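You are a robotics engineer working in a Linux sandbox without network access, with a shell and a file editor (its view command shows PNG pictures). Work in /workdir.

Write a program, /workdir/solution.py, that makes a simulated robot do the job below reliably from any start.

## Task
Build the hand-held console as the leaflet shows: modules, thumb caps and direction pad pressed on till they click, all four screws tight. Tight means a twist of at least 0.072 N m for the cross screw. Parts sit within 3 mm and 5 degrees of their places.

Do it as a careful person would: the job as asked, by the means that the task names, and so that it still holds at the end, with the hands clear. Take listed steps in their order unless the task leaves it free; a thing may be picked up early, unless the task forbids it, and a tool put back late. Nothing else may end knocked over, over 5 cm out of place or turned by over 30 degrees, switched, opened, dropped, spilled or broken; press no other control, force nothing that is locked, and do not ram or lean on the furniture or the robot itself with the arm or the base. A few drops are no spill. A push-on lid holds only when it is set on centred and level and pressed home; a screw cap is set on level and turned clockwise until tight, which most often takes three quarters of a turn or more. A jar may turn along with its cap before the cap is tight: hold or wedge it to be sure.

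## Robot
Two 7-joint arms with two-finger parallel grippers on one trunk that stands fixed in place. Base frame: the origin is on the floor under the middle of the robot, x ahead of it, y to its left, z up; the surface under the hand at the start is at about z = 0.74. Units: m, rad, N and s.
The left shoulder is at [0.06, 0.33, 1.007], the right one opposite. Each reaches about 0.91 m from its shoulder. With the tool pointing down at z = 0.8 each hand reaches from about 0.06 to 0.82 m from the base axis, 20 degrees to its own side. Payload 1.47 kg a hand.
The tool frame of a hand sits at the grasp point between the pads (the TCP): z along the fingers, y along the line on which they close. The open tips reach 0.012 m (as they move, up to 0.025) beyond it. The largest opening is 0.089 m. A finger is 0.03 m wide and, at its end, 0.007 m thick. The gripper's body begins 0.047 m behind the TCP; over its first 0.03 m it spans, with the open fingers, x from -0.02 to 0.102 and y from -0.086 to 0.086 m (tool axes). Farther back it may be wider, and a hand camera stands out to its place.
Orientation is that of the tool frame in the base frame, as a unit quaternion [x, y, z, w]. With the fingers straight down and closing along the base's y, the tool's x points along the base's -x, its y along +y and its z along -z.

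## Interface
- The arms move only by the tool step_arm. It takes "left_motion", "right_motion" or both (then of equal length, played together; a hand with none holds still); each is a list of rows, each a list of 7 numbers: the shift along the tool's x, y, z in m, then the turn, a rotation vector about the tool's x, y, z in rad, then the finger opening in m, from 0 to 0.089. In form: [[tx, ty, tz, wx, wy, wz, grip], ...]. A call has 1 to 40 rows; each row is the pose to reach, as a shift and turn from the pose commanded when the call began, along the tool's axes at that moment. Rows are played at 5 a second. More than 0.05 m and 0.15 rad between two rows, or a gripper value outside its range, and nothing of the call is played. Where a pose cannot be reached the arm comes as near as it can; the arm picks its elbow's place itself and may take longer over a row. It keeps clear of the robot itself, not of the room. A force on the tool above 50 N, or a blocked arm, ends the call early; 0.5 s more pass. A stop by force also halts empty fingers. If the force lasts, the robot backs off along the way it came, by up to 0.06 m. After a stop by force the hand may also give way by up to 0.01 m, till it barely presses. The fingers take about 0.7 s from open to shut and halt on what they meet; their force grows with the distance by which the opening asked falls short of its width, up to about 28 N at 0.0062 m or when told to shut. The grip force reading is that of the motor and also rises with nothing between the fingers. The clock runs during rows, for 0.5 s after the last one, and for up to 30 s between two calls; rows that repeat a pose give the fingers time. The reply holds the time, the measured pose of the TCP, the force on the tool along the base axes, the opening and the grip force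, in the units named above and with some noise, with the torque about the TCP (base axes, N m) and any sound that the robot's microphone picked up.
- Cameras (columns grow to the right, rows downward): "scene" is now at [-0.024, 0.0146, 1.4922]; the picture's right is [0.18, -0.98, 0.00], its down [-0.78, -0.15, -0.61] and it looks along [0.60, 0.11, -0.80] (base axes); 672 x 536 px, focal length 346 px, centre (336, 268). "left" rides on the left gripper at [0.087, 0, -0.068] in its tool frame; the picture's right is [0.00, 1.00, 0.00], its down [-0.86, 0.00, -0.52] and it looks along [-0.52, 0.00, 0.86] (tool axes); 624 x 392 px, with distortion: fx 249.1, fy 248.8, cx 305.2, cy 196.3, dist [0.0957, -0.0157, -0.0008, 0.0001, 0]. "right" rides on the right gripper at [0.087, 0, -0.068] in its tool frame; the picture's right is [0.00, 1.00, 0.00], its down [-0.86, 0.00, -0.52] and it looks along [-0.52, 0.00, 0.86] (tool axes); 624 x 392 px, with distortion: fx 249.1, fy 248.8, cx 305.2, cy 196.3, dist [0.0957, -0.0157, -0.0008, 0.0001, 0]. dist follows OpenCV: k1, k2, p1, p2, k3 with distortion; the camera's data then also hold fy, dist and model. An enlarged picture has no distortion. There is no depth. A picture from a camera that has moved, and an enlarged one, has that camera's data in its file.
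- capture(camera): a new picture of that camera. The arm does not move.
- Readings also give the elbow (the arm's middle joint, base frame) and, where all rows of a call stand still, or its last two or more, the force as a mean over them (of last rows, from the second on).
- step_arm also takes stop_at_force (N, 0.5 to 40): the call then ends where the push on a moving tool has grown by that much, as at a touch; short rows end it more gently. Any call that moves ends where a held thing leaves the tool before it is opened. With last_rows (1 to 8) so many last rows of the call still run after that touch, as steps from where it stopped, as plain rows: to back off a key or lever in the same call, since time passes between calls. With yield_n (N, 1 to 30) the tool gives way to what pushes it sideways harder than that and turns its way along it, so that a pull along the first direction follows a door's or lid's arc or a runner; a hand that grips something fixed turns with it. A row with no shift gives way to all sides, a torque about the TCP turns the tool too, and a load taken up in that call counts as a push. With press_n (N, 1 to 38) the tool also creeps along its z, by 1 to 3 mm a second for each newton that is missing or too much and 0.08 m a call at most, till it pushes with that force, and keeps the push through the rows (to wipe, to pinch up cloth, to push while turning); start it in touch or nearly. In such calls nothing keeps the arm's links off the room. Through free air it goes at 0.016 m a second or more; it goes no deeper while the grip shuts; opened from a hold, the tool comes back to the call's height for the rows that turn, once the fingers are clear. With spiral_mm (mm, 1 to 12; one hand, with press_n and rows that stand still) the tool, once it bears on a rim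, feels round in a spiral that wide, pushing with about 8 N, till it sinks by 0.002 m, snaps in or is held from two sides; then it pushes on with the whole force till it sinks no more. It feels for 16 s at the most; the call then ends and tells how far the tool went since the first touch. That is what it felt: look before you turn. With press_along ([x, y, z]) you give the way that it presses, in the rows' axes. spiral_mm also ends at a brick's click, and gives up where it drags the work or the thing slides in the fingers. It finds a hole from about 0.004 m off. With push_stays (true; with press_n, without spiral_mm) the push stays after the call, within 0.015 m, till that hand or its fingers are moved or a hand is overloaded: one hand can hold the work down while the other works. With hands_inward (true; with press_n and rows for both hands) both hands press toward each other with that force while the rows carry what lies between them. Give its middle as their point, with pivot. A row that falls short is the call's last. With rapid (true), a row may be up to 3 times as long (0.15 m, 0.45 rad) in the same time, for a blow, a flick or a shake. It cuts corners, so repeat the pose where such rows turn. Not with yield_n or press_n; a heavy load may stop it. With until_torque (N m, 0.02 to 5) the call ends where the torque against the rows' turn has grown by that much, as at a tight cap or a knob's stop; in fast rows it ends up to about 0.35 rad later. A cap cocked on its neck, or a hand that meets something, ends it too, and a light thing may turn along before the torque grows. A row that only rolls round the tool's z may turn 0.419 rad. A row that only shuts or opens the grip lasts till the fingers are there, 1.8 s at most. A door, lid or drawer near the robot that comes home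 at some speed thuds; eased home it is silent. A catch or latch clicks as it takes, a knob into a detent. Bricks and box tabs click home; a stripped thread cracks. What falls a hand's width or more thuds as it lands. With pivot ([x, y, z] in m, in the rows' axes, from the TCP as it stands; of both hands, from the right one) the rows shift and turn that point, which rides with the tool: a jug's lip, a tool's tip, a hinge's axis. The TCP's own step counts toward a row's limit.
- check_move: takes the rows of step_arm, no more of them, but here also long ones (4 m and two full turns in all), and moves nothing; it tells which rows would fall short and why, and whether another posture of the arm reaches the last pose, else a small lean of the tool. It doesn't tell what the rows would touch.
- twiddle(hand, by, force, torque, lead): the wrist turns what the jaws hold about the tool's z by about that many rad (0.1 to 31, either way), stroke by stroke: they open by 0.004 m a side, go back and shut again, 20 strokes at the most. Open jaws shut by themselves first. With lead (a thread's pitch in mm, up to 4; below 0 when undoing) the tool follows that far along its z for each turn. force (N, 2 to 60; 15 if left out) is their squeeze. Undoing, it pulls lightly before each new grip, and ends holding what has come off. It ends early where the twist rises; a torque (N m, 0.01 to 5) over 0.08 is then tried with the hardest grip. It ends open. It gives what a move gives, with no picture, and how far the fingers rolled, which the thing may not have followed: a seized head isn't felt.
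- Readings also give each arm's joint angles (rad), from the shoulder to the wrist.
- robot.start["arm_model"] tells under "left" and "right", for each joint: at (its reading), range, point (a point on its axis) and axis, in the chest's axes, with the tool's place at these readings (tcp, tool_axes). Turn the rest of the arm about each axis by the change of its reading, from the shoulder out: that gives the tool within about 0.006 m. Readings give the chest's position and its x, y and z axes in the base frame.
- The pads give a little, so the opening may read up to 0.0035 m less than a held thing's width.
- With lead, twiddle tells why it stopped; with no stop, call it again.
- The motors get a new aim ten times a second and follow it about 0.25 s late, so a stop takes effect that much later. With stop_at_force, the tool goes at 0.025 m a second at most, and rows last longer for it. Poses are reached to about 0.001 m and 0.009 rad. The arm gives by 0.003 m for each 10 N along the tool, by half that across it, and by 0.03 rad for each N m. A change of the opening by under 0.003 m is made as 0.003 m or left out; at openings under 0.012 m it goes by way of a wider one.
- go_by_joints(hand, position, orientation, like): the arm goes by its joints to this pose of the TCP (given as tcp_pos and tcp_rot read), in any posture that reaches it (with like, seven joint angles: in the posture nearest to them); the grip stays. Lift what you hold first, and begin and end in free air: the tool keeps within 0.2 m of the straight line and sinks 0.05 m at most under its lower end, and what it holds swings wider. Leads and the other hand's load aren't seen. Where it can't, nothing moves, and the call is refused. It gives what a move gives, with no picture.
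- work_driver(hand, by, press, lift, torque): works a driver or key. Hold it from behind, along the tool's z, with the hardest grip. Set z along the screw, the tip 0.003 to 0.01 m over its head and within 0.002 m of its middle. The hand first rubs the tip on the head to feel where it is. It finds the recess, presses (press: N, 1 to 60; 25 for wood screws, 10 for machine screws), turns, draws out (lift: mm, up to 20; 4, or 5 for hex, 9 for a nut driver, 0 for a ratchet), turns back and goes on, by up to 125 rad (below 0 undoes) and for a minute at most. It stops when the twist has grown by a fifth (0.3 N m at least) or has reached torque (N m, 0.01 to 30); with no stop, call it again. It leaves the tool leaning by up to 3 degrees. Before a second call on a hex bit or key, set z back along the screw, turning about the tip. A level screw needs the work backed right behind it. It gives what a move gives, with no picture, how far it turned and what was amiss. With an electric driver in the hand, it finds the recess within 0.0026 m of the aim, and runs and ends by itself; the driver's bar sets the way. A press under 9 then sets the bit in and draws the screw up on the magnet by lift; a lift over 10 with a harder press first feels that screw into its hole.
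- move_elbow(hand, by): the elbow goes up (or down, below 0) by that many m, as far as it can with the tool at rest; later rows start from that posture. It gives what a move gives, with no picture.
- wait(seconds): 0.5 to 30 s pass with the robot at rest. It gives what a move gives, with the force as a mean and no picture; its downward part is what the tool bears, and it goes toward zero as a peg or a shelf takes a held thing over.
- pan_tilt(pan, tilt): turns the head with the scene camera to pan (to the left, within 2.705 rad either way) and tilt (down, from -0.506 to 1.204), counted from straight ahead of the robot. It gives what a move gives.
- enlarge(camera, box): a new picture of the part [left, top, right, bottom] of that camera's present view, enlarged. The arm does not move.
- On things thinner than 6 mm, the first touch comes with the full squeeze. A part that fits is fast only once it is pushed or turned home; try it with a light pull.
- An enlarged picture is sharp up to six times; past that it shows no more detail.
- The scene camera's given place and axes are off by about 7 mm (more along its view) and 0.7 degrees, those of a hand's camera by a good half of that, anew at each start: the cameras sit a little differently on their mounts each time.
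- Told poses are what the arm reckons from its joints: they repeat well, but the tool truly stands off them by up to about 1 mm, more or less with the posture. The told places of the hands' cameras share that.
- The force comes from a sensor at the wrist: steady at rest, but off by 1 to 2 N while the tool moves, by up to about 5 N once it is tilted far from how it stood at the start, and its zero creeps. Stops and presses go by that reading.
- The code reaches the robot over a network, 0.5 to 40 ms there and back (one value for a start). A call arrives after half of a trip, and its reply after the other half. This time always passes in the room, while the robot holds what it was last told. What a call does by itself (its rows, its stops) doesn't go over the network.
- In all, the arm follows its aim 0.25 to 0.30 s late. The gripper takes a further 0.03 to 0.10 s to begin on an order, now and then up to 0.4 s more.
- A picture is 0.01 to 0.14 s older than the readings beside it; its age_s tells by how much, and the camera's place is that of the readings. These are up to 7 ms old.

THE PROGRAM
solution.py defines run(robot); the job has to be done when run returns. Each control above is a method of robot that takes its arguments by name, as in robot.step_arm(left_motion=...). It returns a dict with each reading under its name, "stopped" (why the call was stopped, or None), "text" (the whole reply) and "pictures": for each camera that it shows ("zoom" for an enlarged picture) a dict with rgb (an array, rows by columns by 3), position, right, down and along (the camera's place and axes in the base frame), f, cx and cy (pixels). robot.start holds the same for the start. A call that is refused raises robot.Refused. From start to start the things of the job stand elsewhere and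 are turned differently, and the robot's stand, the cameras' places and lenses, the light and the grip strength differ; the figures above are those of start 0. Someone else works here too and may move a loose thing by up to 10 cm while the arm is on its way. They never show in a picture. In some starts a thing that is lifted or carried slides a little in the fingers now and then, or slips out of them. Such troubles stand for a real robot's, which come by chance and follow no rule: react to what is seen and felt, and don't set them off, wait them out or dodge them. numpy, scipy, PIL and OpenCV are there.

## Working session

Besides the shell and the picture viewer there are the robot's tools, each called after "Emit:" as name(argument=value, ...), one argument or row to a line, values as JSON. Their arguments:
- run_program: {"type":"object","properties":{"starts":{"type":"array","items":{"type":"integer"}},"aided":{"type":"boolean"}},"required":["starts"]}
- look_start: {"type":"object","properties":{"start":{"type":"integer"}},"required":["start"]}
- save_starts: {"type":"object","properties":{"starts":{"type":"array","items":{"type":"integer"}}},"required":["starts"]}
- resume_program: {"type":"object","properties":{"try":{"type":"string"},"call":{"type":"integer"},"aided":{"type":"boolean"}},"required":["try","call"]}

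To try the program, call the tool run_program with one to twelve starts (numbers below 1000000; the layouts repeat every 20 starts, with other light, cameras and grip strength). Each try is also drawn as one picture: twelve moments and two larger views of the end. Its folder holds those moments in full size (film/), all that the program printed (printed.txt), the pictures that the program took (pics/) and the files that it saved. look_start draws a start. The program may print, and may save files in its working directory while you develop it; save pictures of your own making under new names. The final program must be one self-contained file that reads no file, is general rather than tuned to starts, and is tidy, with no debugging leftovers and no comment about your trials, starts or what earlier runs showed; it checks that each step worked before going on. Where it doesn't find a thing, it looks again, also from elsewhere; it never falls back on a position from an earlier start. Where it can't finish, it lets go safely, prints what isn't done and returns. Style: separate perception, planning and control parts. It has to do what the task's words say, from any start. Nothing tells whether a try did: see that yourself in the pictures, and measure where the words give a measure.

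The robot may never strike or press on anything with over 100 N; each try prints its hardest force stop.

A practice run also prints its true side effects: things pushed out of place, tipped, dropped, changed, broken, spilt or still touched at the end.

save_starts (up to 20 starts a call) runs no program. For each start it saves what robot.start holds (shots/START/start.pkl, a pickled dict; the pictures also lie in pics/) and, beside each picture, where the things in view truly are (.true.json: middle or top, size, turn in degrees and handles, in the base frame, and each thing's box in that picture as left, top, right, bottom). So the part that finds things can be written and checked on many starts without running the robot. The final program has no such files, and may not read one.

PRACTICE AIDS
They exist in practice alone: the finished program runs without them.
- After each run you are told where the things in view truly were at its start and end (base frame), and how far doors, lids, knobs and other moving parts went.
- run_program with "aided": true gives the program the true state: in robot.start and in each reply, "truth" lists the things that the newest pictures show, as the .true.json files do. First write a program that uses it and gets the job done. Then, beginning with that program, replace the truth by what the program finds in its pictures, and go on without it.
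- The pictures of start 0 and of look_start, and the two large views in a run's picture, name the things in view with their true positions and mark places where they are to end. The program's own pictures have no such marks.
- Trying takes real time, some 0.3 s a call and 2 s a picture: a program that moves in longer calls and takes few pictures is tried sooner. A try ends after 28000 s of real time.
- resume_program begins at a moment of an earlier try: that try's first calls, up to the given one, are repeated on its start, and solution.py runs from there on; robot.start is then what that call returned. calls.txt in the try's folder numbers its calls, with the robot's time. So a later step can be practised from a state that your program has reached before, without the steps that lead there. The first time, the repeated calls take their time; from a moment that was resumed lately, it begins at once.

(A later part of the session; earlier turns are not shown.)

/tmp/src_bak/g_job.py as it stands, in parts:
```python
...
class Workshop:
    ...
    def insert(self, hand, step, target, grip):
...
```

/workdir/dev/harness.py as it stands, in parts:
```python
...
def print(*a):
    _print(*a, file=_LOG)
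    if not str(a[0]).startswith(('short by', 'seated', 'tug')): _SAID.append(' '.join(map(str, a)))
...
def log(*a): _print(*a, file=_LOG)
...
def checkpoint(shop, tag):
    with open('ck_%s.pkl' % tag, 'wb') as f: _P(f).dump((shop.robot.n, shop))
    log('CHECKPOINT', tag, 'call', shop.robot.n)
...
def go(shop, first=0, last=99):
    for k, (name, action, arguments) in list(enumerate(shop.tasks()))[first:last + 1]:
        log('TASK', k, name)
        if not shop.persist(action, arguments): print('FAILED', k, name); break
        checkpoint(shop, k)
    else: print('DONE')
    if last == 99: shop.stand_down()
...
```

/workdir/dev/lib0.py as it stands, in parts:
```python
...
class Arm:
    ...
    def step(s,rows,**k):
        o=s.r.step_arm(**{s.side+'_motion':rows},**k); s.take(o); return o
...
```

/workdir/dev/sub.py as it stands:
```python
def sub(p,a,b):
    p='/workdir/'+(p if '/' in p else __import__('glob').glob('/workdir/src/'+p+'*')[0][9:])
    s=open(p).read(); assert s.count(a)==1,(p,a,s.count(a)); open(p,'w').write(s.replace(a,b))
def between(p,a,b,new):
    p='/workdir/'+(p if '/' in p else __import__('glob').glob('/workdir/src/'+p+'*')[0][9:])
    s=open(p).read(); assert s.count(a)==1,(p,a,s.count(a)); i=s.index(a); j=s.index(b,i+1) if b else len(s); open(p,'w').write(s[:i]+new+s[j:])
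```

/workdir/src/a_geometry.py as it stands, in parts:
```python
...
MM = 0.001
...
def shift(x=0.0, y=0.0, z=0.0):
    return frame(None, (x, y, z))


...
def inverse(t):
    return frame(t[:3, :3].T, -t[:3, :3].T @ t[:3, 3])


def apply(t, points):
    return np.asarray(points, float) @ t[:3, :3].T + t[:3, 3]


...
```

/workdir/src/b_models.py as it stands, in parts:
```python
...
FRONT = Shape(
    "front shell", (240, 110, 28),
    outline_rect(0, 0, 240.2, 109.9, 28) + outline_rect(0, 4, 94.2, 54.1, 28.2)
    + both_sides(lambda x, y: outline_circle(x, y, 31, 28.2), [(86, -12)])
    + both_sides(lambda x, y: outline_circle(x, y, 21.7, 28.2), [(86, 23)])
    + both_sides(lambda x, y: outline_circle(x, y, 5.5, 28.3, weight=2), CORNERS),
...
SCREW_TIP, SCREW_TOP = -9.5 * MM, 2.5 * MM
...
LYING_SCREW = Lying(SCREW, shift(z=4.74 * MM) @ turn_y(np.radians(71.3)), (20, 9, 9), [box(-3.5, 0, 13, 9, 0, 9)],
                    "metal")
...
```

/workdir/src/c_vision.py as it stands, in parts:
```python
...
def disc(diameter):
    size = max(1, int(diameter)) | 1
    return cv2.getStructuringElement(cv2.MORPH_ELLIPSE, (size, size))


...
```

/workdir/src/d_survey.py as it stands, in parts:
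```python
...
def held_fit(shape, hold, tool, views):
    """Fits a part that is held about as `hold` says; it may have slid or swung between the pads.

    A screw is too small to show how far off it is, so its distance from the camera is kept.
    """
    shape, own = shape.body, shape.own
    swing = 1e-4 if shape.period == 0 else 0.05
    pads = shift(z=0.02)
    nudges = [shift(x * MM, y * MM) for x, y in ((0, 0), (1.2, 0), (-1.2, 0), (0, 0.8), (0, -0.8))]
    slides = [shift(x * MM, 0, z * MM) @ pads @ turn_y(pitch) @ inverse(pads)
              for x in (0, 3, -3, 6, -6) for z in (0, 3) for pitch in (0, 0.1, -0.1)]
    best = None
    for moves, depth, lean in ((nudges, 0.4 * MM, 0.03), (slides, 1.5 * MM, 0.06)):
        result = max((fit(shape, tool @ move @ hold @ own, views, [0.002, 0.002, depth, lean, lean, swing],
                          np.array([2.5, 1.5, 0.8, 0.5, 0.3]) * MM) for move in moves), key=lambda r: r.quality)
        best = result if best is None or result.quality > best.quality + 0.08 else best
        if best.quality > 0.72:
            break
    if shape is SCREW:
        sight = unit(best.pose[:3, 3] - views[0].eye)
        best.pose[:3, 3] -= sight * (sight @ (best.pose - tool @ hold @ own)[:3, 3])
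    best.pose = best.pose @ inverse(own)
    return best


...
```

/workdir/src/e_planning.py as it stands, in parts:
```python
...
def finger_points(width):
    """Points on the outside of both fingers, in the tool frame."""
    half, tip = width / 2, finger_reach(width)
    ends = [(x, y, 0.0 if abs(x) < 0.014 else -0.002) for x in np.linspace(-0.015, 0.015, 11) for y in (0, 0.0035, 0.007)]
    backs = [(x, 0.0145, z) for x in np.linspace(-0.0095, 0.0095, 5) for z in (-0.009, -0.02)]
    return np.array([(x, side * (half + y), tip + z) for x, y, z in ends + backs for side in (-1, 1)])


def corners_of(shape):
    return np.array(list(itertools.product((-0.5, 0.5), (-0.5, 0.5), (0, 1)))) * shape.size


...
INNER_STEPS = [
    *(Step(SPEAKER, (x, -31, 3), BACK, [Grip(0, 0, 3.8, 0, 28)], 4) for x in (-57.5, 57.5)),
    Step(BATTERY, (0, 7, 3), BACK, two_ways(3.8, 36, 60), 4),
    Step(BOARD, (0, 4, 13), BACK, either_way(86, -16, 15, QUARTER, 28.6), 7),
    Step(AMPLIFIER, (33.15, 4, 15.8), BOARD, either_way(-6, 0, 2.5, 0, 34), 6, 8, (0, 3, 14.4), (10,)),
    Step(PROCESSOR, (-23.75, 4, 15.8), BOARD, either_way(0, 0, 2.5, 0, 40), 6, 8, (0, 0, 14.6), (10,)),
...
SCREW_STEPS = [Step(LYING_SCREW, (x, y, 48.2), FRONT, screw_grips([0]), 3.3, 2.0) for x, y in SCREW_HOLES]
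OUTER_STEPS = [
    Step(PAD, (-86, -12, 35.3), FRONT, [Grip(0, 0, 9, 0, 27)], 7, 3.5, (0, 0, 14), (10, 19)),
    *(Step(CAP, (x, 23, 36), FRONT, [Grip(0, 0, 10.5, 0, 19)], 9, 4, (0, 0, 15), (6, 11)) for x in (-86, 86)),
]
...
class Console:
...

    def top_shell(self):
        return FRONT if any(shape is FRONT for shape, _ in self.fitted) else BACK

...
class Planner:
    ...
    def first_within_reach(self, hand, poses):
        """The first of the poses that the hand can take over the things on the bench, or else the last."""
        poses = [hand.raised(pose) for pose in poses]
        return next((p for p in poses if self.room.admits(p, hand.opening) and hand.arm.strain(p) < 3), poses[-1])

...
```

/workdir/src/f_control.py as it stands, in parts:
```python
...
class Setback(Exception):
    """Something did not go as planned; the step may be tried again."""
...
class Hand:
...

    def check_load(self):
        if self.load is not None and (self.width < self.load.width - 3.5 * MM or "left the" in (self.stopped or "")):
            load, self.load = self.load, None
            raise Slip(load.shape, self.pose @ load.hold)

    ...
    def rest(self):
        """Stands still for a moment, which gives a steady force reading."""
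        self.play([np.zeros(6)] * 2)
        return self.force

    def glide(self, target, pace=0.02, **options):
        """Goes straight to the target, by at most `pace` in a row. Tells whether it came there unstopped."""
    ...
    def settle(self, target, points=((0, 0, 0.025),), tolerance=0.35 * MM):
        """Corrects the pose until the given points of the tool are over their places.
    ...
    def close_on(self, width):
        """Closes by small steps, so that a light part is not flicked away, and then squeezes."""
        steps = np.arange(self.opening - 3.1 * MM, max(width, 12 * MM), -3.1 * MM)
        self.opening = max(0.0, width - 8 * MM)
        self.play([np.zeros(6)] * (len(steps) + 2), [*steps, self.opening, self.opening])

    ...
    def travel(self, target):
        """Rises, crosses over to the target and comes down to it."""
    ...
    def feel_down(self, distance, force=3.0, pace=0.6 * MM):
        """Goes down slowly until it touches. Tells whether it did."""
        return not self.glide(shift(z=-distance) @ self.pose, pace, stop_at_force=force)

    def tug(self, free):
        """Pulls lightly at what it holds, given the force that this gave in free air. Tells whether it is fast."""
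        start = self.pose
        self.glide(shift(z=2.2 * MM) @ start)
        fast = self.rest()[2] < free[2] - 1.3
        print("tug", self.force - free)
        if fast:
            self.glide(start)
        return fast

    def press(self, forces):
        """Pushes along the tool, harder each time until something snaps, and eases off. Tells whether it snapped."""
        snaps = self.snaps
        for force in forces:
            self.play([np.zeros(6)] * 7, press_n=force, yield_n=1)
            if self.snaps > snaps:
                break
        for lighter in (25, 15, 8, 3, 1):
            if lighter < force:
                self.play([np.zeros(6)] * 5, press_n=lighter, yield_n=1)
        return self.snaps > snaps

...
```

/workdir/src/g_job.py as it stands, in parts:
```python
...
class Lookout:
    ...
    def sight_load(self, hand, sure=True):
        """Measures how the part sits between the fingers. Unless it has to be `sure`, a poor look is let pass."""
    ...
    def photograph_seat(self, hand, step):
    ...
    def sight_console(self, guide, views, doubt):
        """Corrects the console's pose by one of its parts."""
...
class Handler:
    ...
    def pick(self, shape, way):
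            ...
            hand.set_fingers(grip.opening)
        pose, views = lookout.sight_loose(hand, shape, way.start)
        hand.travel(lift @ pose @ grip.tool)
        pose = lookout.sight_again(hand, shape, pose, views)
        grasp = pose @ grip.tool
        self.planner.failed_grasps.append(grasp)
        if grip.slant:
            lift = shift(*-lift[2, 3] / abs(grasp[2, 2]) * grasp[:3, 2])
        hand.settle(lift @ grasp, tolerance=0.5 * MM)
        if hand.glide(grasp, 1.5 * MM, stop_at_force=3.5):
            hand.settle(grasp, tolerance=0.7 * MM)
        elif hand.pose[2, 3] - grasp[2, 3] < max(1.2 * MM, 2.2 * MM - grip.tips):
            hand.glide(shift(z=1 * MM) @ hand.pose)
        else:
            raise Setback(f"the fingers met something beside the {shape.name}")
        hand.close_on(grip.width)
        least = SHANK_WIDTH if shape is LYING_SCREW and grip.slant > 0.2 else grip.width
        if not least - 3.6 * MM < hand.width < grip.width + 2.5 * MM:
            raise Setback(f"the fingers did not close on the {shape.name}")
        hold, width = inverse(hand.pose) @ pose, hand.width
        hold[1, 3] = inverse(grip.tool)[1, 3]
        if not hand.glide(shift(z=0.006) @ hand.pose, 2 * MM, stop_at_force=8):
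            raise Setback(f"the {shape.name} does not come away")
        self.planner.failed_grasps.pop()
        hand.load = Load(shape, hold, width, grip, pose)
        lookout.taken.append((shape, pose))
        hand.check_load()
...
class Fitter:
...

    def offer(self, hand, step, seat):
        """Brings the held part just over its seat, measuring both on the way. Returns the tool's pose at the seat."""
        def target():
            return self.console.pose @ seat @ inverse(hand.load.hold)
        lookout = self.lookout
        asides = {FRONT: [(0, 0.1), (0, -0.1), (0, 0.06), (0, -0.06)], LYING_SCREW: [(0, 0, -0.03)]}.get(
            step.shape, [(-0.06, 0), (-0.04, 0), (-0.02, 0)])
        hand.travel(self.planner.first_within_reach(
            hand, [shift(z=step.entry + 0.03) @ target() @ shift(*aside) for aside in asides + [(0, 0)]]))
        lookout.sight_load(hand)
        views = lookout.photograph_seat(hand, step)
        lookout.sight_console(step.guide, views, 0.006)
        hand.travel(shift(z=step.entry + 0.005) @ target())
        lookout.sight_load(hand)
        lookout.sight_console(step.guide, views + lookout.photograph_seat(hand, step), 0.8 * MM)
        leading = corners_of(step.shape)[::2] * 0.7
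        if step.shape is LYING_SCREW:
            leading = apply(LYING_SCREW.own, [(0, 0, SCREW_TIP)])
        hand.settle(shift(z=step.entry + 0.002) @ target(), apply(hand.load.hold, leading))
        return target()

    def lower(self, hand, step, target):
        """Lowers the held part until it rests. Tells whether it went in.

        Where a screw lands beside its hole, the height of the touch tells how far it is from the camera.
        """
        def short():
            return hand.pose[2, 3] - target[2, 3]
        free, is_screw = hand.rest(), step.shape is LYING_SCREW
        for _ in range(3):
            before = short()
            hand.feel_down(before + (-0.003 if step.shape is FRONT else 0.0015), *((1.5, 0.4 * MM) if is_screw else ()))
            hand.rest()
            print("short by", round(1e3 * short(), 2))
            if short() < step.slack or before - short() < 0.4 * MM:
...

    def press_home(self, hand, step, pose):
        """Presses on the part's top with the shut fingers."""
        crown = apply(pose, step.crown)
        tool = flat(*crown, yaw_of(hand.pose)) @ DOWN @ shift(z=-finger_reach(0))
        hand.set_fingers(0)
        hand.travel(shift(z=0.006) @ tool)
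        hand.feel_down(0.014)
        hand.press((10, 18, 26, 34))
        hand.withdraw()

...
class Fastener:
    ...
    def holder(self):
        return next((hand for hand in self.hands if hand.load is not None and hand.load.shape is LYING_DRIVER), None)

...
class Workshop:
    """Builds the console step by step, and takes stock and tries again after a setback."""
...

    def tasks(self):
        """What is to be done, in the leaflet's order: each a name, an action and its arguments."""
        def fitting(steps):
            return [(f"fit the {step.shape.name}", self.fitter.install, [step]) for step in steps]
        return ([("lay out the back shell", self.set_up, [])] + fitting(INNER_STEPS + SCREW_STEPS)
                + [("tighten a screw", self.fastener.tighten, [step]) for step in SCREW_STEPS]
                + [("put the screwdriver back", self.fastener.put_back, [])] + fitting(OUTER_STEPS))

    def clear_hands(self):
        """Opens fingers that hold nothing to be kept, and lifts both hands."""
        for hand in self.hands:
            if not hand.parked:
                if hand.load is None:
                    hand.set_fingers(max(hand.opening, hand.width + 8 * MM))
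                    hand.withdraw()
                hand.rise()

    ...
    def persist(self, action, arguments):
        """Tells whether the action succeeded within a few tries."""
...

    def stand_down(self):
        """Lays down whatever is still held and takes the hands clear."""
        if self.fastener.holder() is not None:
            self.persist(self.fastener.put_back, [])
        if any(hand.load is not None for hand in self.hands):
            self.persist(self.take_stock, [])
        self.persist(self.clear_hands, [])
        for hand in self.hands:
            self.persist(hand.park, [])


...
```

```bash
cd /workdir; cat src/c_vision.py; cat dev/harness.py dev/m1.py dev/m2.py; cat mk sm ln lg
```

```text
# ======================================================================== perception: pictures and edges

def disc(diameter):
    size = max(1, int(diameter)) | 1
    return cv2.getStructuringElement(cv2.MORPH_ELLIPSE, (size, size))


class View:
    """One picture without distortion, with the place of its camera."""

    def __init__(self, picture, mount=None, covers=()):
        axes = Rotation.from_matrix(np.c_[picture["right"], picture["down"], picture["along"]]).as_matrix()
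        self.told = frame(axes, picture["position"])
        self.mount = np.eye(4) if mount is None else mount
        self.focal = float(picture["f"])
        self.centre = np.array([picture["cx"], picture["cy"]]) - 0.5
        self.rgb = np.asarray(picture["rgb"])
        gain = 120.0 / np.clip(np.percentile(self.rgb, 70), 60, 200)
        self.image = cv2.GaussianBlur(np.sqrt(self.rgb.astype(np.float32) * np.float32(255 * gain)), (0, 0), 0.9)
        self.covers = list(covers)
        change = np.linalg.norm(self.image[:, 2:] - self.image[:, :-2], axis=2) / 2
        self.grain = float(np.percentile(change, 30))

    @property
    def camera(self):
        return self.told @ self.mount

    @property
    def eye(self):
        return self.camera[:3, 3]

    def project(self, points):
        local = apply(inverse(self.camera), points)
        depth = np.maximum(local[..., 2], 1e-3)
        return local[..., :2] / depth[..., None] * self.focal + self.centre, depth

    def on_plane(self, pixels, height):
        pixels = np.asarray(pixels, float)
        rays = np.concatenate([(pixels - self.centre) / self.focal, np.ones_like(pixels[..., :1])], axis=-1)
        rays = rays @ self.camera[:3, :3].T
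        return self.eye + rays * ((height - self.eye[2]) / rays[..., 2:])

    def inside(self, pixels, margin=4):
        rows, columns = self.image.shape[:2]
        return np.all((pixels >= margin) & (pixels <= [columns - 1 - margin, rows - 1 - margin]), axis=-1)

    def sample(self, pixels, image=None):
        pixels = np.asarray(pixels, np.float32)
        grid = pixels.reshape(pixels.shape[0], -1, 2)
        values = cv2.remap(self.image if image is None else image, grid, None, cv2.INTER_LINEAR,
                           borderMode=cv2.BORDER_REPLICATE)
        return values.reshape(pixels.shape[:-1] + (-1,))

    def masked(self, pixels):
        """Which pixels show the robot's own fingers."""
        if not self.covers:
            return np.zeros(pixels.shape[:-1], bool)
        mask = np.zeros(self.image.shape[:2], np.uint8)
        signs = np.array(list(itertools.product((-1, 1), (-1, 1), (0, 1))))
        for solids, pose in self.covers:
            for x, y, hx, hy, bottom, top, _ in solids:
                corners = [x, y, bottom] + signs * [hx, hy, top - bottom]
                outline = np.clip(self.project(apply(pose, corners))[0], -2e4, 2e4).astype(np.int32)
                cv2.fillConvexPoly(mask, cv2.convexHull(outline), 255)
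        return self.sample(pixels, cv2.dilate(mask, np.ones((9, 9), np.uint8)))[..., 0] > 0


class Plan:
    """The pictures redrawn from above on a level plane: rows run along y, columns along x."""

    def __init__(self, views, low, high, height, step):
        self.low, self.step, self.height, self.eye = np.array(low, float), step, height, views[0].eye
        xs, ys = (np.arange(a, b + step / 2, step) for a, b in zip(low, high))
        self.points = np.stack([*np.meshgrid(xs, ys), np.full((len(ys), len(xs)), height)], axis=-1)
        total = np.zeros(self.points.shape, np.float32)
        weight = np.zeros(self.points.shape[:2], np.float32)
        for view in views:
            pixels, depth = view.project(self.points)
            rows, columns = view.image.shape[:2]
            inward = np.minimum(pixels, [columns - 1, rows - 1] - pixels).min(axis=-1)
            share = np.clip(inward, 0, 40).astype(np.float32)
            if not share.any():
                continue
            spread = 0.45 * step * view.focal / np.median(depth)
            image = cv2.GaussianBlur(view.image, (0, 0), spread) if spread > 0.8 else view.image
            share *= ~view.masked(pixels)
            total += view.sample(pixels, image) * share[..., None]
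            weight += share
        self.valid = cv2.erode((weight > 0).astype(np.uint8), np.ones((3, 3), np.uint8)) > 0
        self.image = total / np.maximum(weight, 1e-6)[..., None]

    def cells(self, points):
        cells = np.round((np.asarray(points)[..., :2] - self.low) / self.step).astype(int)
        return np.clip(cells[..., 1], 0, self.valid.shape[0] - 1), np.clip(cells[..., 0], 0, self.valid.shape[1] - 1)

    def covered_by(self, shape, pose, margin):
        """The cells that a part hides from the camera."""
        mask = np.zeros(self.valid.shape, np.uint8)
        square = np.array(list(itertools.product((-1, 1), (-1, 1))))
        ring = np.array([(np.cos(a), np.sin(a)) for a in np.arange(16) * np.pi / 8])
        for x, y, hx, hy, bottom, top, is_round in shape.solids:
            rim = (ring if is_round else square) * [hx, hy] + [x, y]
            corners = apply(pose, [(*point, z) for point in rim for z in (0, top)])
            corners = self.eye + (corners - self.eye) * ((self.height - self.eye[2]) / (corners[:, 2:] - self.eye[2]))
            cells = np.round((corners[:, :2] - self.low) / self.step).astype(np.int32)
            cv2.fillConvexPoly(mask, cv2.convexHull(cells), 1)
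        return cv2.dilate(mask, disc(2 * margin / self.step)) > 0

    def tensor(self):
        gx, gy = (cv2.Sobel(self.image, cv2.CV_32F, *order, scale=0.125) * self.valid[..., None]
                  for order in ((1, 0), (0, 1)))
        return (gx * gx).sum(axis=2), (gy * gy).sum(axis=2), (gx * gy).sum(axis=2)

    def directions(self):
        """Edge directions as doubled angles, of length 1 at a clear edge and 0 on a plain surface."""
        xx, yy, xy = self.tensor()
        floor = max(2.5, 4 * np.sqrt(np.percentile((xx + yy)[self.valid], 30))) if self.valid.any() else 1.0
        thin = cv2.GaussianBlur(xx + yy, (0, 0), 1.0) * 0.5
        field = np.dstack([xx - yy, 2 * xy]) / (0.5 * (xx + yy) + thin + floor ** 2)[..., None]
        return field[..., 0] + 1j * field[..., 1]


def search(shape, views, low, high, base, step, yaws, count=3):
    """The level poses between two corners at which the shape's edges agree best with the pictures."""
    top = shape.seen == ALWAYS
    levels = np.round(shape.points[:, 2] / (1.5 * step)).astype(int)
    margin = int(shape.radius / step) + 3
    low, high = np.array(low, float), np.array(high, float)
    fields = {level: Plan(views, low - margin * step, high + margin * step,
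                          base + shape.points[top & (levels == level), 2].mean(), step).directions()
              for level in set(levels[top])}
    rows, columns = np.array(next(iter(fields.values())).shape) - 2 * margin
    fields = {level: np.ascontiguousarray(field.astype(np.complex64)) for level, field in fields.items()}
    weights = shape.weights[top] / shape.weights[top].sum()
    angles = np.arctan2(shape.normals[top, 1], shape.normals[top, 0])
    scores = np.empty((len(yaws), rows, columns), np.float32)
    for score, yaw in zip(scores, yaws):
        cells = np.round(apply(turn_z(yaw), shape.points[top])[:, :2] / step).astype(int) + margin
        total = np.zeros((rows, columns), np.complex64)
        for (i, j), level, factor in zip(cells, levels[top], weights * np.exp(-2j * (angles + yaw))):
            total += np.complex64(factor) * fields[level][j:j + rows, i:i + columns]
        score[:] = total.real
    found = []
    near = max(2, int(0.25 * shape.size[:2].min() / step))
    for _ in range(count):
        k, j, i = np.unravel_index(np.argmax(scores), scores.shape)
        if scores[k, j, i] <= 0:
            break
        found.append((float(scores[k, j, i]), flat(*(low + step * np.array([i, j])), base, yaws[k])))
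        alike = np.abs(wrap(np.array(yaws) - yaws[k], shape.period or 1e-6)) < 0.6
        scores[alike, max(0, j - near):j + near + 1, max(0, i - near):i + near + 1] = -1
    return found


def edge_matches(shape, pose, view, reach, blockers=()):
    """Looks across each visible edge point for the edge in the picture.

    Returns the points, the direction in which a point's shift changes its miss, the misses, the weights
    (zero where no edge shows) and the weight of all points that ought to show.
    """
    points, tangents, visible = shape.edges(pose, view.eye)
    pixels, depth = view.project(points)
    visible = visible & view.inside(pixels)
    for solids, place in [(shape.solids, pose), *view.covers, *blockers]:
        if visible.any() and len(solids):
            visible[visible] = ~hidden(points[visible], view.eye, solids, place)
    if not visible.any():
        return np.zeros((0, 3)), np.zeros((0, 3)), np.zeros(0), np.zeros(0), 0.0
    points, pixels, depth = points[visible], pixels[visible], depth[visible]
    along = unit(view.project(points + 1e-4 * tangents[visible])[0] - pixels)
    across = np.c_[-along[:, 1], along[:, 0]]
    span = max(2, int(np.ceil(reach * view.focal / np.median(depth))))
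    steps = np.arange(-span - 1, span + 2)
    grid = (pixels[:, None, None] + steps[:, None, None] * across[:, None, None]
            + np.array([-2.0, 0.0, 2.0])[:, None] * along[:, None, None])
    strip = view.sample(grid)
    profile = strip.mean(axis=2)
    lengthwise = np.linalg.norm(strip[:, 2:-2, 2] - strip[:, 2:-2, 0], axis=2) / 4
    change = np.linalg.norm(profile[:, 2:] - profile[:, :-2], axis=2) / 2
    before, peak, after = change[:, :-2], change[:, 1:-1], change[:, 2:]
    floor = max(1.2, 1.8 * view.grain)
    crest = (peak >= before) & (peak >= after) & (lengthwise < 0.45 * peak)
    merit = np.sqrt(peak) * np.exp(-0.8 * (steps[2:-2] / span) ** 2) * crest
    best = np.arange(len(points)), np.argmax(merit, axis=1)
    bend = np.minimum(before[best] - 2 * peak[best] + after[best], -1e-6)
    offset = steps[2:-2][best[1]] + np.clip(0.5 * (before[best] - after[best]) / bend, -0.5, 0.5)
    clear = (merit[best] > 0) * np.clip(peak[best] / floor - 1, 0, 1)
    slope = np.c_[across, -np.sum(across * (pixels - view.centre), axis=1) / view.focal]
    weights = shape.weights[visible]
    return points, slope @ view.camera[:3, :3].T, offset * depth / view.focal, weights * clear, float(weights.sum())


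class Fit:
    """A fitted pose, the share and the amount of the expected edges that agree with it, and its covariance."""

    def __init__(self, pose, quality, support, covariance):
        self.pose, self.quality, self.support, self.covariance = pose, quality, support, covariance


def fit(shape, pose, views, spread, reaches, blockers=()):
    """Moves the shape onto its edges. `spread` is the doubt about the pose, along and about its own axes."""
    start, stiffness = pose, 1 / np.array(spread, float) ** 2
    pixel = min(np.linalg.norm(view.eye - pose[:3, 3]) / view.focal for view in views)
    for reach in reaches:
        found = [edge_matches(shape, pose, view, reach, blockers) for view in views]
        points, slopes, misses, weights = (np.concatenate([f[k] for f in found]) for k in range(4))
        slopes, arms = slopes @ pose[:3, :3], apply(inverse(pose), points)
        jacobian = np.c_[slopes, np.cross(arms, slopes)]
        scale = max(reach / 3, 0.6 * pixel)
        gone, change = untwist(inverse(start) @ pose), np.zeros(6)
        for _ in range(6):
            robust = weights / (1 + ((misses - jacobian @ change) / scale) ** 2) / (2 * scale) ** 2
            normal = (jacobian.T * robust) @ jacobian + np.diag(stiffness)
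            change = np.linalg.solve(normal, (jacobian.T * robust) @ misses - stiffness * gone)
        pose = pose @ twist(change)
    tolerance = max(0.3 * MM, 1.0 * pixel)
    found = [edge_matches(shape, pose, view, 1.5 * tolerance, blockers) for view in views]
    agree = sum(float(np.sum(f[3] * (np.abs(f[2]) < tolerance))) for f in found)
    return Fit(pose, agree / max(sum(f[4] for f in found), 1e-6), agree, np.linalg.inv(normal))


def camera_mount(sightings):
    """How a hand's camera truly sits against its told place, from fits of one still part seen from many sides.

    A sighting is the told camera frame, the mount assumed so far and the fit. Returns the mount, the part's
    pose and how far each sighting is left from it.
    """
    told = [sighting[0] for sighting in sightings]
    seen = [inverse(camera @ mount) @ result.pose for camera, mount, result in sightings]
    posture = np.diag([0.3 * MM] * 3 + [0.0015] * 3) ** 2
    weights = [np.linalg.cholesky(np.linalg.inv(result.covariance + posture)).T for _, _, result in sightings]
    start = sightings[0][2].pose

    def gaps(unknown):
        part = start @ twist(unknown[6:])
        return [untwist(inverse(camera @ twist(unknown[:6]) @ local) @ part) for camera, local in zip(told, seen)]

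    def misses(unknown):
        scaled = [weight @ gap for weight, gap in zip(weights, gaps(unknown))]
        return np.concatenate([*scaled, unknown[:6] / ([0.005] * 3 + [0.008] * 3)])

    unknown = least_squares(misses, np.zeros(12), x_scale=0.001, loss="soft_l1").x
    return twist(unknown[:6]), start @ twist(unknown[6:]), [np.linalg.norm(gap[:3]) for gap in gaps(unknown)]


def head_mount(landmarks):
    """How the head camera truly sits. A landmark is its told frame, a point in its own axes and that point's true place."""
    def misses(unknown):
        gaps = [np.cross(unit(seen), apply(inverse(told @ twist(unknown)), place)) / 0.002 for told, seen, place in landmarks]
        return np.concatenate([*(gap / (1 + gap @ gap / 4) ** 0.25 for gap in gaps), unknown / ([0.007] * 3 + [0.01] * 3)])
    return twist(least_squares(misses, np.zeros(6), x_scale=0.001).x)


# ---------------- dev harness
import sys, glob, pickle, time, traceback, os, re
np.set_printoptions(precision=2, suppress=True, linewidth=220)
_LOG = open('log.txt', 'w', buffering=1)
_print = print
def print(*a):
    _print(*a, file=_LOG)
    if not str(a[0]).startswith(('short by', 'seated', 'tug')): _SAID.append(' '.join(map(str, a)))
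_SAID = []
def log(*a): _print(*a, file=_LOG)
def fmt(X): return '(%.1f %.1f %.1f yaw %.1f tilt %.1f)' % (*(X[:3, 3] * 1e3), np.degrees(yaw_of(X)), np.degrees(tilt_of(X)))
SHAPES = {s.name + ('*' if isinstance(s, Turned) else ''): s for s in globals().values() if isinstance(s, Shape)}
class Spy:
    def __init__(s, r, n=0): s.r = r; s.n = n; s.start = r.start; s.Refused = r.Refused; s.t = time.time(); s.truth = {}; s.pics = 0
    def __getattr__(s, name):
        f = getattr(s.r, name)
        def call(**k):
            t = time.time()
            try: o = f(**k)
            except s.Refused as e: log('  REFUSED', name, e); s.n += COUNT_REFUSED; raise
            s.n += 1
            for x in o.get('truth', []) or []: s.truth.setdefault(x['name'], []).append(x)
            if name in ('enlarge', 'capture'):
                for p in o['pictures'].values(): p['n'] = s.n
                return o
            side = k.get('hand') or ('left' if 'left_motion' in k else 'right')
            rows = k.get(side + '_motion'); rest = {a: b for a, b in k.items() if not a.endswith('motion') and a not in ('hand', 'position', 'orientation', 'like')}
            extra = ' | '.join(l for l in o['text'].split('\n') if l.strip() and not re.match(r'(time|left_|right_|chest|head pan|truth|left joints allow|right joints allow)', l))
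            R = Rotation.from_quat(o[side + '_tcp_rot']).as_matrix()
            log('  #%d t%.0f r%.1f %s %s' % (s.n, o['time'], time.time() - t, name[:4], side[0]), '%dx%s' % (len(rows), np.array(rows[-1]) * 1e3) if rows else np.array(o[side + '_joint angles']), rest or '',
                'p', np.array(o[side + '_tcp_pos']) * 1e3, 'F', np.array(o[side + '_force']), 'M', np.array(o[side + '_moment']) * 1e3, 'w%.1f g%.0f' % (o[side + '_grip_width'] * 1e3, o[side + '_grasp_force']), extra[:400], 'STOP:' + o['stopped'] if o.get('stopped') else '')
            return o
        return call
COUNT_REFUSED = 1
_view = View.__init__
def _vinit(s, picture, *a, **k): _view(s, picture, *a, **k); s.n = picture.get('n', 0); s.picture = picture
View.__init__ = _vinit
_FITS = []
_T0 = time.time()
def _show(x): return x.name if isinstance(x, Shape) else x.side if isinstance(x, Hand) else x.shape.name if isinstance(x, (Step, Found)) else fmt(x) if getattr(x, 'shape', 0) == (4, 4) else ('way %.2f %s' % (x.cost, x.hand.side if x.hand else '') + (' w%.0f slant %.2f' % (x.grip.width * 1e3, x.grip.slant) if x.grip else '') + (' to ' + fmt(x.goal) if x.goal is not None else '')) if isinstance(x, Way) else ''
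def _wrap(C, name):
    f = getattr(C, name)
    def g(s, *a, **k):
        if C is not Planner: log('>', name, *map(_show, a), '[%.0fs]' % (time.time() - _T0))
        r = f(s, *a, **k)
        if C is Planner and getattr(a[1], 'clutter', 0) is not None: log('>', name, _show(r))
        return r
    setattr(C, name, g)
for _C in (Workshop, Lookout, Handler, Fitter, Fastener):
    for _n in [n for n in vars(_C) if n[0] != '_' and n not in ('use', 'photograph_seat', 'holder', 'tip_height', 'persist', 'tasks', 'hover_over') and not n.startswith('sight') and callable(getattr(_C, n))]: _wrap(_C, _n)
_wrap(Planner, 'to_seat'); _wrap(Planner, 'to_relay')
_depth = [0]
def _spyfit(name):
    f = globals()[name]
    def g(shape, *a, **k):
        _depth[0] += 1
        try: r = f(shape, *a, **k)
        finally: _depth[0] -= 1
        if _depth[0] == 0:
            views = next(x for x in a if isinstance(x, list) and x and isinstance(x[0], View))
            rating, res = (r[0] if r else (0, None)) if isinstance(r, list) else r if isinstance(r, tuple) else (-1, r)
            if res is not None and len(views[0].covers):
                log('   ', name, shape.name, [v.n for v in views], fmt(res.pose), 'q%.2f s%.0f' % (res.quality, res.support), 'rating %.2f' % rating if rating >= 0 else '',
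                    'moved', untwist(inverse(a[1]) @ res.pose @ inverse(a[0])) * 1e3 if name == 'held_fit' else untwist(inverse(a[0]) @ res.pose) * 1e3 if getattr(a[0], 'shape', 0) == (4, 4) else '')
                if len(views[0].covers): _FITS.append((name, [n for n, x in SHAPES.items() if x is shape][0], res.pose, a[0] if getattr(a[0], 'shape', 0) == (4, 4) else None, [(v.n, {k: x for k, x in v.picture.items() if k != 'rgb'}, v.mount, v.covers) for v in views]))
        return r
    globals()[name] = g
for _n in ('fit', 'settle_fit', 'track', 'best_turn', 'recognise', 'held_fit', 'seated_fit'): _spyfit(_n)
_bf = blade_fit
def blade_fit(pose, views, doubt, swinging):
    _depth[0] += 1
    try: r = _bf(pose, views, doubt, swinging)
    finally: _depth[0] -= 1
    log('    blade_fit', [v.n for v in views], 'q%.2f c%.2f' % (r.quality, tip_contrast(r.pose, views)), 'tip moved', apply(inverse(pose) @ r.pose, (0, 0, DRIVER_TIP)) * 1e3 + [0, 0, 103.3])
    _FITS.append(('blade', 'blade*', r.pose, pose, [(v.n, {k: x for k, x in v.picture.items() if k != 'rgb'}, v.mount, v.covers) for v in views]))
    return r
_cm = camera_mount
def camera_mount(s):
    r = _cm(s); log('    mount', untwist(r[0]) * 1e3, fmt(r[1]), np.array(r[2]) * 1e3); return r
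_hm = head_mount
def head_mount(l):
    r = _hm(l); log('    head', untwist(r) * 1e3, len(l)); return r
class _P(pickle.Pickler):
    def persistent_id(s, o):
        if isinstance(o, Spy): return ('robot',)
        if isinstance(o, Shape): return ('shape', [n for n, x in SHAPES.items() if x is o][0])
        if isinstance(o, Survey): return ('survey', [v.picture for v in o.views], o.views[0].mount)
        if isinstance(o, type) and o.__name__ in globals() and globals()[o.__name__] is o and o.__module__ == Workshop.__module__: return ('class', o.__name__)
def checkpoint(shop, tag):
    with open('ck_%s.pkl' % tag, 'wb') as f: _P(f).dump((shop.robot.n, shop))
    log('CHECKPOINT', tag, 'call', shop.robot.n)
def restore(robot, path):
    spy = Spy(robot)
    class U(pickle.Unpickler):
        def persistent_load(s, p):
            return spy if p[0] == 'robot' else SHAPES[p[1]] if p[0] == 'shape' else globals()[p[1]] if p[0] == 'class' else Survey([View(x, *p[2:]) for x in p[1]], BENCH)
    spy.n, shop = U(open(path, 'rb')).load()
    return shop
def resume(robot, path, n=None):
    shop = restore(robot, glob.glob('/workdir/runs/' + path)[0])
    if n: shop.robot.n = n
    if not hasattr(shop, 'handler'):
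        shop.handler = Handler(shop.planner, shop.lookout)
        shop.fitter = Fitter(shop.console, shop.planner, shop.lookout, shop.handler)
        shop.fastener = Fastener(shop.hands, shop.console, shop.planner, shop.lookout, shop.handler)
    if not hasattr(shop.lookout, 'landmarks'): shop.lookout.landmarks = []; shop.lookout.room.half_width = 0.225
    for h in shop.hands:
        if not hasattr(h.arm, 'barred'): a = h.arm; a.barred = []; a.posts = np.array([a.shoulder, a.shoulder * [1, -1, 1], a.shoulder * [-1, 0, 1]])[:, :2]
    if 'left_tcp_pos' in robot.start:
        for h in shop.hands: h.note(robot.start)
    return shop
def go(shop, first=0, last=99):
    for k, (name, action, arguments) in list(enumerate(shop.tasks()))[first:last + 1]:
        log('TASK', k, name)
        if not shop.persist(action, arguments): print('FAILED', k, name); break
        checkpoint(shop, k)
    else: print('DONE')
    if last == 99: shop.stand_down()
def run(robot):
    try: main(robot)
    except Exception: log(traceback.format_exc()); _SAID.append(" < ".join(f.name for f in traceback.extract_tb(sys.exc_info()[2])[::-1] if f.name != "g") + " " + repr(sys.exc_info()[1]))
    pickle.dump(_FITS, open('fits.pkl', 'wb'))
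    _print('\n'.join(_SAID)[-1500:])
def main(robot):
    go(Workshop(Spy(robot)))
def main(robot):
    # resumes at the checkpoint named in dev/ck.txt: "RUN K LAST"
    name, k, last = open('/workdir/dev/ck.txt').read().split()
    Workshop.TRIES = 3
    go(resume(robot, '%s*/ck_%s.pkl' % (name, k)), int(k) + 1, int(last))
#!/bin/bash
cd /workdir
if [ -n "$1" ]; then cat src/*.py dev/harness.py dev/$1.py > solution.py; else cat src/*.py > solution.py; fi
python3 -m py_compile solution.py && (python3 -m pyflakes solution.py 2>/dev/null | grep -v redefinition | head)
#!/bin/bash
# sm RUN : one-line-per-task summary
grep -n "TASK\|CHECK\|setback\|short by\|^seated\|^tug\|^head at\|^driven\|REFUSED\|Error" $(ls -d runs/$1*)/log.txt | cut -c1-75 | sed 's/  */ /g; s/^[0-9]*:short by/sb/; s/^[0-9]*:CHECKPOINT [0-9]* call/ck/; s/^[0-9]*:seated [a-z ]*/seat/; s/fit the //; s/^[0-9]*:tug/tug/; s/:TASK/:T/' | tr '\n' ';' | sed 's/;\([0-9]*:T \)/\n\1/g' | tail -${2:-30}; echo
#!/bin/bash
# ln RUN from to [width] : compact full log lines
sed -n "$2,$3p" $(ls -d runs/$1*)/log.txt | sed 's/  */ /g; s/ r[0-9.]* / /; s/{.stop_at_force.: \([0-9.]*\)}/sf\1/; s/ tilt 0.0//; s/\[ /[/g; s/ \]/]/g; s/stopped in row \([0-9]*\).*/STOP\1/; s/, .pivot.*}/}/; s/0\. 0\. 0\. 0\. 0\. 0\./0/' | cut -c1-${4:-170}
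#!/bin/bash
# lg RUN [pattern-from] [n] : brief log without robot calls
f=$(ls -d runs/$1*)/log.txt
grep -v '^  #' $f | grep -v '^> \(offer\|lower\|candidates\|fetch\|take_from\)' | sed 's/ tilt 0.0//; s/  */ /g' | awk -v p="${2:-.}" '$0~p{f=1} f' | head -${3:-60} | cut -c1-${4:-170}
```

```bash
cd /workdir; cat dev/sub.py; cat > /tmp/e1.py <<'EOF'
import sys; sys.path.insert(0,'dev')
from sub import *
# 1. bench contact for screws
between('g_', "        hand.settle(lift @ grasp, tolerance=0.5 * MM)\n", "        hand.close_on(grip.width)\n", '''        hand.settle(lift @ grasp, tolerance=0.5 * MM)
        touches = not hand.glide(grasp, 1.5 * MM, stop_at_force=3.5)
        if hand.pose[2, 3] - grasp[2, 3] > max(1.2 * MM, 3.2 * MM - grip.tips) and touches:
            raise Setback(f"the fingers met something beside the {shape.name}")
        if shape is LYING_SCREW and (touches or hand.feel_down(4 * MM)):
            pose, touches = shift(z=hand.lowest_point() - pose[2, 3]) @ pose, True
        if touches:
            hand.glide(shift(z=1 * MM) @ hand.pose)
        else:
            hand.settle(grasp, tolerance=0.7 * MM)
''')
sub('f_', '''    def check_load(self):''', '''    def lowest_point(self):
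        """The height of the finger tips, once the hand has come to rest."""
        self.rest()
        return apply(self.pose, finger_points(self.width))[:, 2].min()

    def check_load(self):''')
sub('d_', '''    A screw is too small to show how far off it is, so its distance from the camera is kept.
''', '''    A screw is too small to show how far off it is, so it is taken to lie as deep in the fingers as before.
''')
sub('d_', '''        best.pose[:3, 3] -= sight * (sight @ (best.pose - tool @ hold @ own)[:3, 3])
''', '''        best.pose[:3, 3] -= sight * (tool[:3, 2] @ (best.pose - tool @ hold @ own)[:3, 3]) / (tool[:3, 2] @ sight)
''')
# 3. tug
between('f_', "    def tug(self, free):", "    def press(self, forces):", '''    def tug(self, free):
        """Pulls lightly at what it holds, given the force that this gave in free air. Tells whether it was caught."""
        start = self.pose
        self.glide(shift(z=2.2 * MM) @ start)
        pull = free[2] - min(self.force[2], self.rest()[2])
        print("tug", pull)
        if pull > 1.8:
            self.glide(start, 0.6 * MM)
        return pull > 1.8

''')
between('g_', "    def offer(self, hand, step, seat):", "    def press_home(", '''    def offer(self, hand, step, seat):
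        """Brings the held part close over its seat, measuring both on the way. Returns the tool's pose at the seat."""
        def target():
            return self.console.pose @ seat @ inverse(hand.load.hold)
        lookout = self.lookout
        asides = {FRONT: [(0, 0.1), (0, -0.1), (0, 0.06), (0, -0.06)], LYING_SCREW: [(0, 0, -0.03)]}.get(
            step.shape, [(-0.06, 0), (-0.04, 0), (-0.02, 0)])
        hand.travel(self.planner.first_within_reach(
            hand, [shift(z=step.entry + 0.03) @ target() @ shift(*aside) for aside in asides + [(0, 0)]]))
        lookout.sight_load(hand)
        views = lookout.photograph_seat(hand, step)
        lookout.sight_console(step.guide, views, 0.006)
        hand.travel(shift(z=step.entry + 0.005) @ target())
        lookout.sight_load(hand)
        lookout.sight_console(step.guide, views + lookout.photograph_seat(hand, step), 0.8 * MM)
        return target()

    def lower(self, hand, step, target):
        """Lowers the held part until it rests. Tells whether it went in."""
        def short():
            return hand.pose[2, 3] - target[2, 3]
        free, is_screw = hand.rest(), step.shape is LYING_SCREW
        leading = apply(LYING_SCREW.own, [(0, 0, SCREW_TIP)]) if is_screw else corners_of(step.shape)[::2] * 0.7
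        hand.settle(shift(z=step.entry + 0.0025) @ target, apply(hand.load.hold, leading))
        for _ in range(3):
            before = short()
            hand.feel_down(before + (-0.003 if step.shape is FRONT else 0.0015), *((1.5, 0.4 * MM) if is_screw else ()))
            hand.rest()
            print("short by", round(1e3 * short(), 2))
            if short() < step.slack or before - short() < 0.4 * MM:
                break
        return short() < step.slack or hand.tug(free)

''')
# 4. least support
sub('c_', "agree / max(sum(f[4] for f in found), 1e-6)", "agree / max(sum(f[4] for f in found), FEWEST_EDGES)")
sub('c_', "def disc(diameter):", "FEWEST_EDGES = 15\n\n\ndef disc(diameter):")
EOF
python3 /tmp/e1.py; grep -h "q[0-9.]* s[0-9]*" runs/04*/log.txt | awk '{for(i=1;i<=NF;i++) if($i ~ /^s[0-9]+$/){s=substr($i,2)+0; if(s<22) print $1,$2,$3,$(i-1),$i}}' | sort | uniq -c | head -30
```

```text
def sub(p,a,b):
    p='/workdir/'+(p if '/' in p else __import__('glob').glob('/workdir/src/'+p+'*')[0][9:])
    s=open(p).read(); assert s.count(a)==1,(p,a,s.count(a)); open(p,'w').write(s.replace(a,b))
def between(p,a,b,new):
    p='/workdir/'+(p if '/' in p else __import__('glob').glob('/workdir/src/'+p+'*')[0][9:])
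    s=open(p).read(); assert s.count(a)==1,(p,a,s.count(a)); i=s.index(a); j=s.index(b,i+1) if b else len(s); open(p,'w').write(s[:i]+new+s[j:])
      1 best_turn screw [659] q0.37 s16
      1 best_turn screw [800] q1.07 s2
      1 best_turn screw [843] q1.02 s5
      1 held_fit screw [621] q0.30 s8
      1 recognise screw [798, q0.71 s3
      1 recognise screw [799, q0.00 s0
      1 recognise screw [841, q0.71 s8
      1 recognise speaker [134, q0.06 s5
      1 recognise speaker [176, q0.18 s17
      1 seated_fit screw [774, q0.10 s17
      1 settle_fit front shell q0.11 s3
      1 settle_fit screw [726] q0.60 s20
      1 settle_fit speaker [152] q0.06 s4
      1 track front shell q0.02 s16
      1 track front shell q0.02 s19
      1 track front shell q0.10 s8
      1 track front shell q0.88 s21
      1 track screw [816] q1.43 s3
      1 track screw [859] q0.66 s7
```

```bash
cd /workdir; cat > /tmp/e2.py <<'EOF'
import sys; sys.path.insert(0,'dev')
from sub import *
sub('c_', "FEWEST_EDGES = 15", "FEWEST_EDGES = 20")
between('g_', "    def stand_down(self):", "", '''    def work_through(self, tasks):
        """Does the tasks in turn, fitting anew a part that has left its seat. Returns those that are not done."""
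        for _ in range(self.TRIES):
            try:
                while tasks and self.persist(*tasks[0][1:]):
                    tasks = tasks[1:]
                break
            except Undone as undone:
                print(f"setback: {undone}")
                self.console.remove(undone.step)
                self.lookout.last_seen[undone.step.shape] = self.console.pose @ undone.step.seat
                tasks = [self.driver_back()] + self.fitting([undone.step]) + tasks
        return tasks

    def stand_down(self):
        """Lays down whatever is still held and takes the hands clear."""
        if self.fastener.holder() is not None:
            self.persist(self.fastener.put_back, [])
        if any(hand.load is not None for hand in self.hands):
            self.persist(self.take_stock, [])
        self.persist(self.clear_hands, [])
        for hand in self.hands:
            self.persist(hand.park, [])


def run(robot):
    shop = Workshop(robot)
    left_over = shop.work_through(shop.tasks())
    shop.stand_down()
    print("Not done: " + "; ".join(name for name, _, _ in left_over) if left_over else "The console is built.")
''')
between('g_', "    def tasks(self):", "    def clear_hands(self):", '''    def fitting(self, steps):
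        return [(f"fit the {step.shape.name}", self.fitter.install, [step]) for step in steps]

    def driver_back(self):
        return "put the screwdriver back", self.fastener.put_back, []

    def tasks(self):
        """What is to be done, in the leaflet's order: each a name, an action and its arguments."""
        return ([("lay out the back shell", self.set_up, [])] + self.fitting(INNER_STEPS + SCREW_STEPS)
                + [("tighten a screw", self.fastener.tighten, [step]) for step in SCREW_STEPS]
                + [self.driver_back()] + self.fitting(OUTER_STEPS))

''')
sub('e_', '''    def top_shell(self):''', '''    def remove(self, step):
        self.fitted = [(shape, seat) for shape, seat in self.fitted if not np.allclose(seat, step.seat)]

    def top_shell(self):''')
between('dev/harness.py', "def go(shop", "def run(robot):", '''def go(shop, first=0, last=99):
    tasks = shop.tasks(); persist = Workshop.persist
    def logged(s, action, arguments):
        k = next((k for k, t in enumerate(tasks) if t[1] == action and t[2] == arguments), None)
        if k is not None: log('TASK', k, tasks[k][0])
        ok = persist(s, action, arguments)
        if k is not None and ok: checkpoint(s, k)
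        return ok
    Workshop.persist = logged
    rest = shop.work_through(tasks[first:last + 1])
    print('FAILED ' + rest[0][0] if rest else 'DONE')
    Workshop.persist = persist
    if last == 99: shop.stand_down()
''')
sub('dev/harness.py', "'persist', 'tasks',", "'persist', 'tasks', 'fitting', 'driver_back', 'work_through',")
EOF
python3 /tmp/e2.py; echo "040_start0 8 99" > dev/ck.txt; ./mk m2; ls runs | tail -5; grep -c . runs/040_start0*/log.txt
```

```text
040_start0
040_start3
041_start0
042_start0
043_start0
880
```

Emit:
resume_program(
  try="040_start0",
  call=475,
)

```text
start 0: the program ran to its end; ended at 1404 s after 534 calls; force stops 0; side effects: none; picture: runs/044_start0/film.png
truly, at the start (base frame, m): beige back shell middle [0.573, 0.107, 0.76], turned -92.0 degrees; silver flat battery middle [0.385, -0.046, 0.745], turned 127.0 degrees; green main board middle [0.687, 0.122, 0.77], turned -90.0 degrees; black screen middle [0.632, 0.345, 0.757], turned -59.0 degrees; teal front shell middle [0.445, 0.411, 0.754], turned -63.0 degrees; round speaker middle [0.665, -0.201, 0.744], turned 134.0 degrees; round speaker middle [0.461, -0.31, 0.744], turned 36.0 degrees; blue processor module middle [0.424, 0.12, 0.747], turned -41.0 degrees; red amplifier module middle [0.542, -0.322, 0.747], turned -96.0 degrees; black thumb cap middle [0.591, -0.218, 0.748], turned -160.0 degrees; black thumb cap middle [0.413, -0.238, 0.748], turned -40.0 degrees; orange direction pad middle [0.518, -0.083, 0.747], turned 12.0 degrees; cross screw middle [0.656, -0.18, 0.744], turned 110.0 degrees; cross screw middle [0.765, -0.036, 0.744], turned -73.0 degrees; cross screw middle [0.606, -0.064, 0.744], turned 72.0 degrees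; screw block middle [0.654, -0.085, 0.747], turned -90.0 degrees
truly, at the end (base frame, m): beige back shell middle [0.56, 0.12, 0.76], turned -86.0 degrees; green main board middle [0.564, 0.12, 0.769], turned -86.0 degrees; black screen middle [0.564, 0.12, 0.774], turned -86.0 degrees; teal front shell middle [0.56, 0.12, 0.769], turned -86.0 degrees; black thumb cap middle [0.591, -0.218, 0.748], turned -160.0 degrees; black thumb cap middle [0.413, -0.238, 0.748], turned -40.0 degrees; orange direction pad middle [0.518, -0.083, 0.747], turned 12.0 degrees; cross screw middle [0.598, 0.233, 0.785], turned 91.0 degrees; cross screw middle [0.613, 0.013, 0.785], turned -54.0 degrees; cross screw middle [0.522, 0.007, 0.785], turned -56.0 degrees; processor chip middle [0.524, 0.715, 0.749], turned -90.0 degrees; black memory chip middle [0.524, 0.63, 0.745], turned 0.0 degrees; panel trestle middle [0.514, -0.787, 0.755], turned -90.0 degrees
head at 46.96240173068572
driven False 3.5301147277779847
setback: the screw is not driven home
head at 47.65321330911718
driven False -0.3776835334033876
setback: the screw is not driven home
head at 45.78532467006197
driven False 4.661561455525827
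setback: the screw is not driven home
FAILED tighten a screw
```

```bash
cd /workdir; ./sm 044; grep -n "work" runs/044*/log.txt | cut -c1-600
```

```text
1:T 9 screw;sb 0.92;seat[ 0.23 -0.24 0.35 -31.71 20.51 -0.01] 0.92;ck 535
63:T 10 screw;sb 0.34;seat[-1.61 0.41 2.35 -9.36 50.67 -0.2 ] 0.87;ck 587
124:T 11 screw;sb 0.28;seat[-0.6 0.46 1.02 1.24 30.2 0.12] 0.93;ck 698
243:T 12 screw;sb 1.1;seat[-0.1 0.54 0.63 0.9 34.6 0.08] 0.94;ck 788
341:T 13 tighten a screw;413:head at 46.96240173068572;418:driven False 3.5301147277779847;420:setback: the screw is not driven home;464:head at 47.65321330911718;467:driven False -0.3776835334033876;469:setback: the screw is not driven home;513:head at 45.78532467006197;516:driven False 4.661561455525827;518:setback: the screw is not driven home;
415:  #864 t1085 r59.4 work l [ 0.02  0.03  0.2   1.98  0.01  1.15 -2.4 ] {'by': 60, 'press': 10, 'lift': 4, 'torque': 0.12} p [522.6 224.6 972.4] F [ 1.  -0.4 -1.6] M [ 80. 160. -10.] w33.7 g27 turned: 6.667 
416:  #865 t1148 r66.6 work l [ 0.06  0.04  0.15  1.98  0.04  1.18 -2.49] {'by': 60, 'press': 10, 'lift': 4, 'torque': 0.12} p [515.1 224.  967.8] F [ 1.  -0.5 -1.3] M [ 80. 160. -20.] w33.2 g27 turned: 14.504 
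417:  #866 t1159 r12.1 work l [ 0.05  0.03  0.16  2.    0.04  1.17 -2.42] {'by': 60, 'press': 10, 'lift': 4, 'torque': 0.12} p [514.6 223.4 966.8] F [ 1.1 -0.5 -1.3] M [ 90. 180. -20.] w33.2 g27 turned: 0.0 | stopped: the bit has found no recess STOP:the bit has found no recess
466:  #916 t1244 r49.8 work l [ 0.28 -0.06 -0.07  2.12  0.07  1.07 -1.76] {'by': 60, 'press': 10, 'lift': 4, 'torque': 0.12} p [498.3 223.5 961.9] F [ 0.8 -0.4 -0.5] M [ 70. 220. -20.] w33.2 g27 turned: 2.845 | stopped: the bit has left its recess STOP:the bit has left its recess
515:  #966 t1348 r73.2 work l [ 0.09  0.08  0.18  1.93 -0.1   1.26  2.6 ] {'by': 60, 'press': 10, 'lift': 4, 'torque': 0.12} p [511.4 225.5 966.8] F [0.8 0.3 0. ] M [  0. 200.  20.] w33.2 g26 turned: 4.573 | stopped: the bit has found no recess STOP:the bit has found no recess
```

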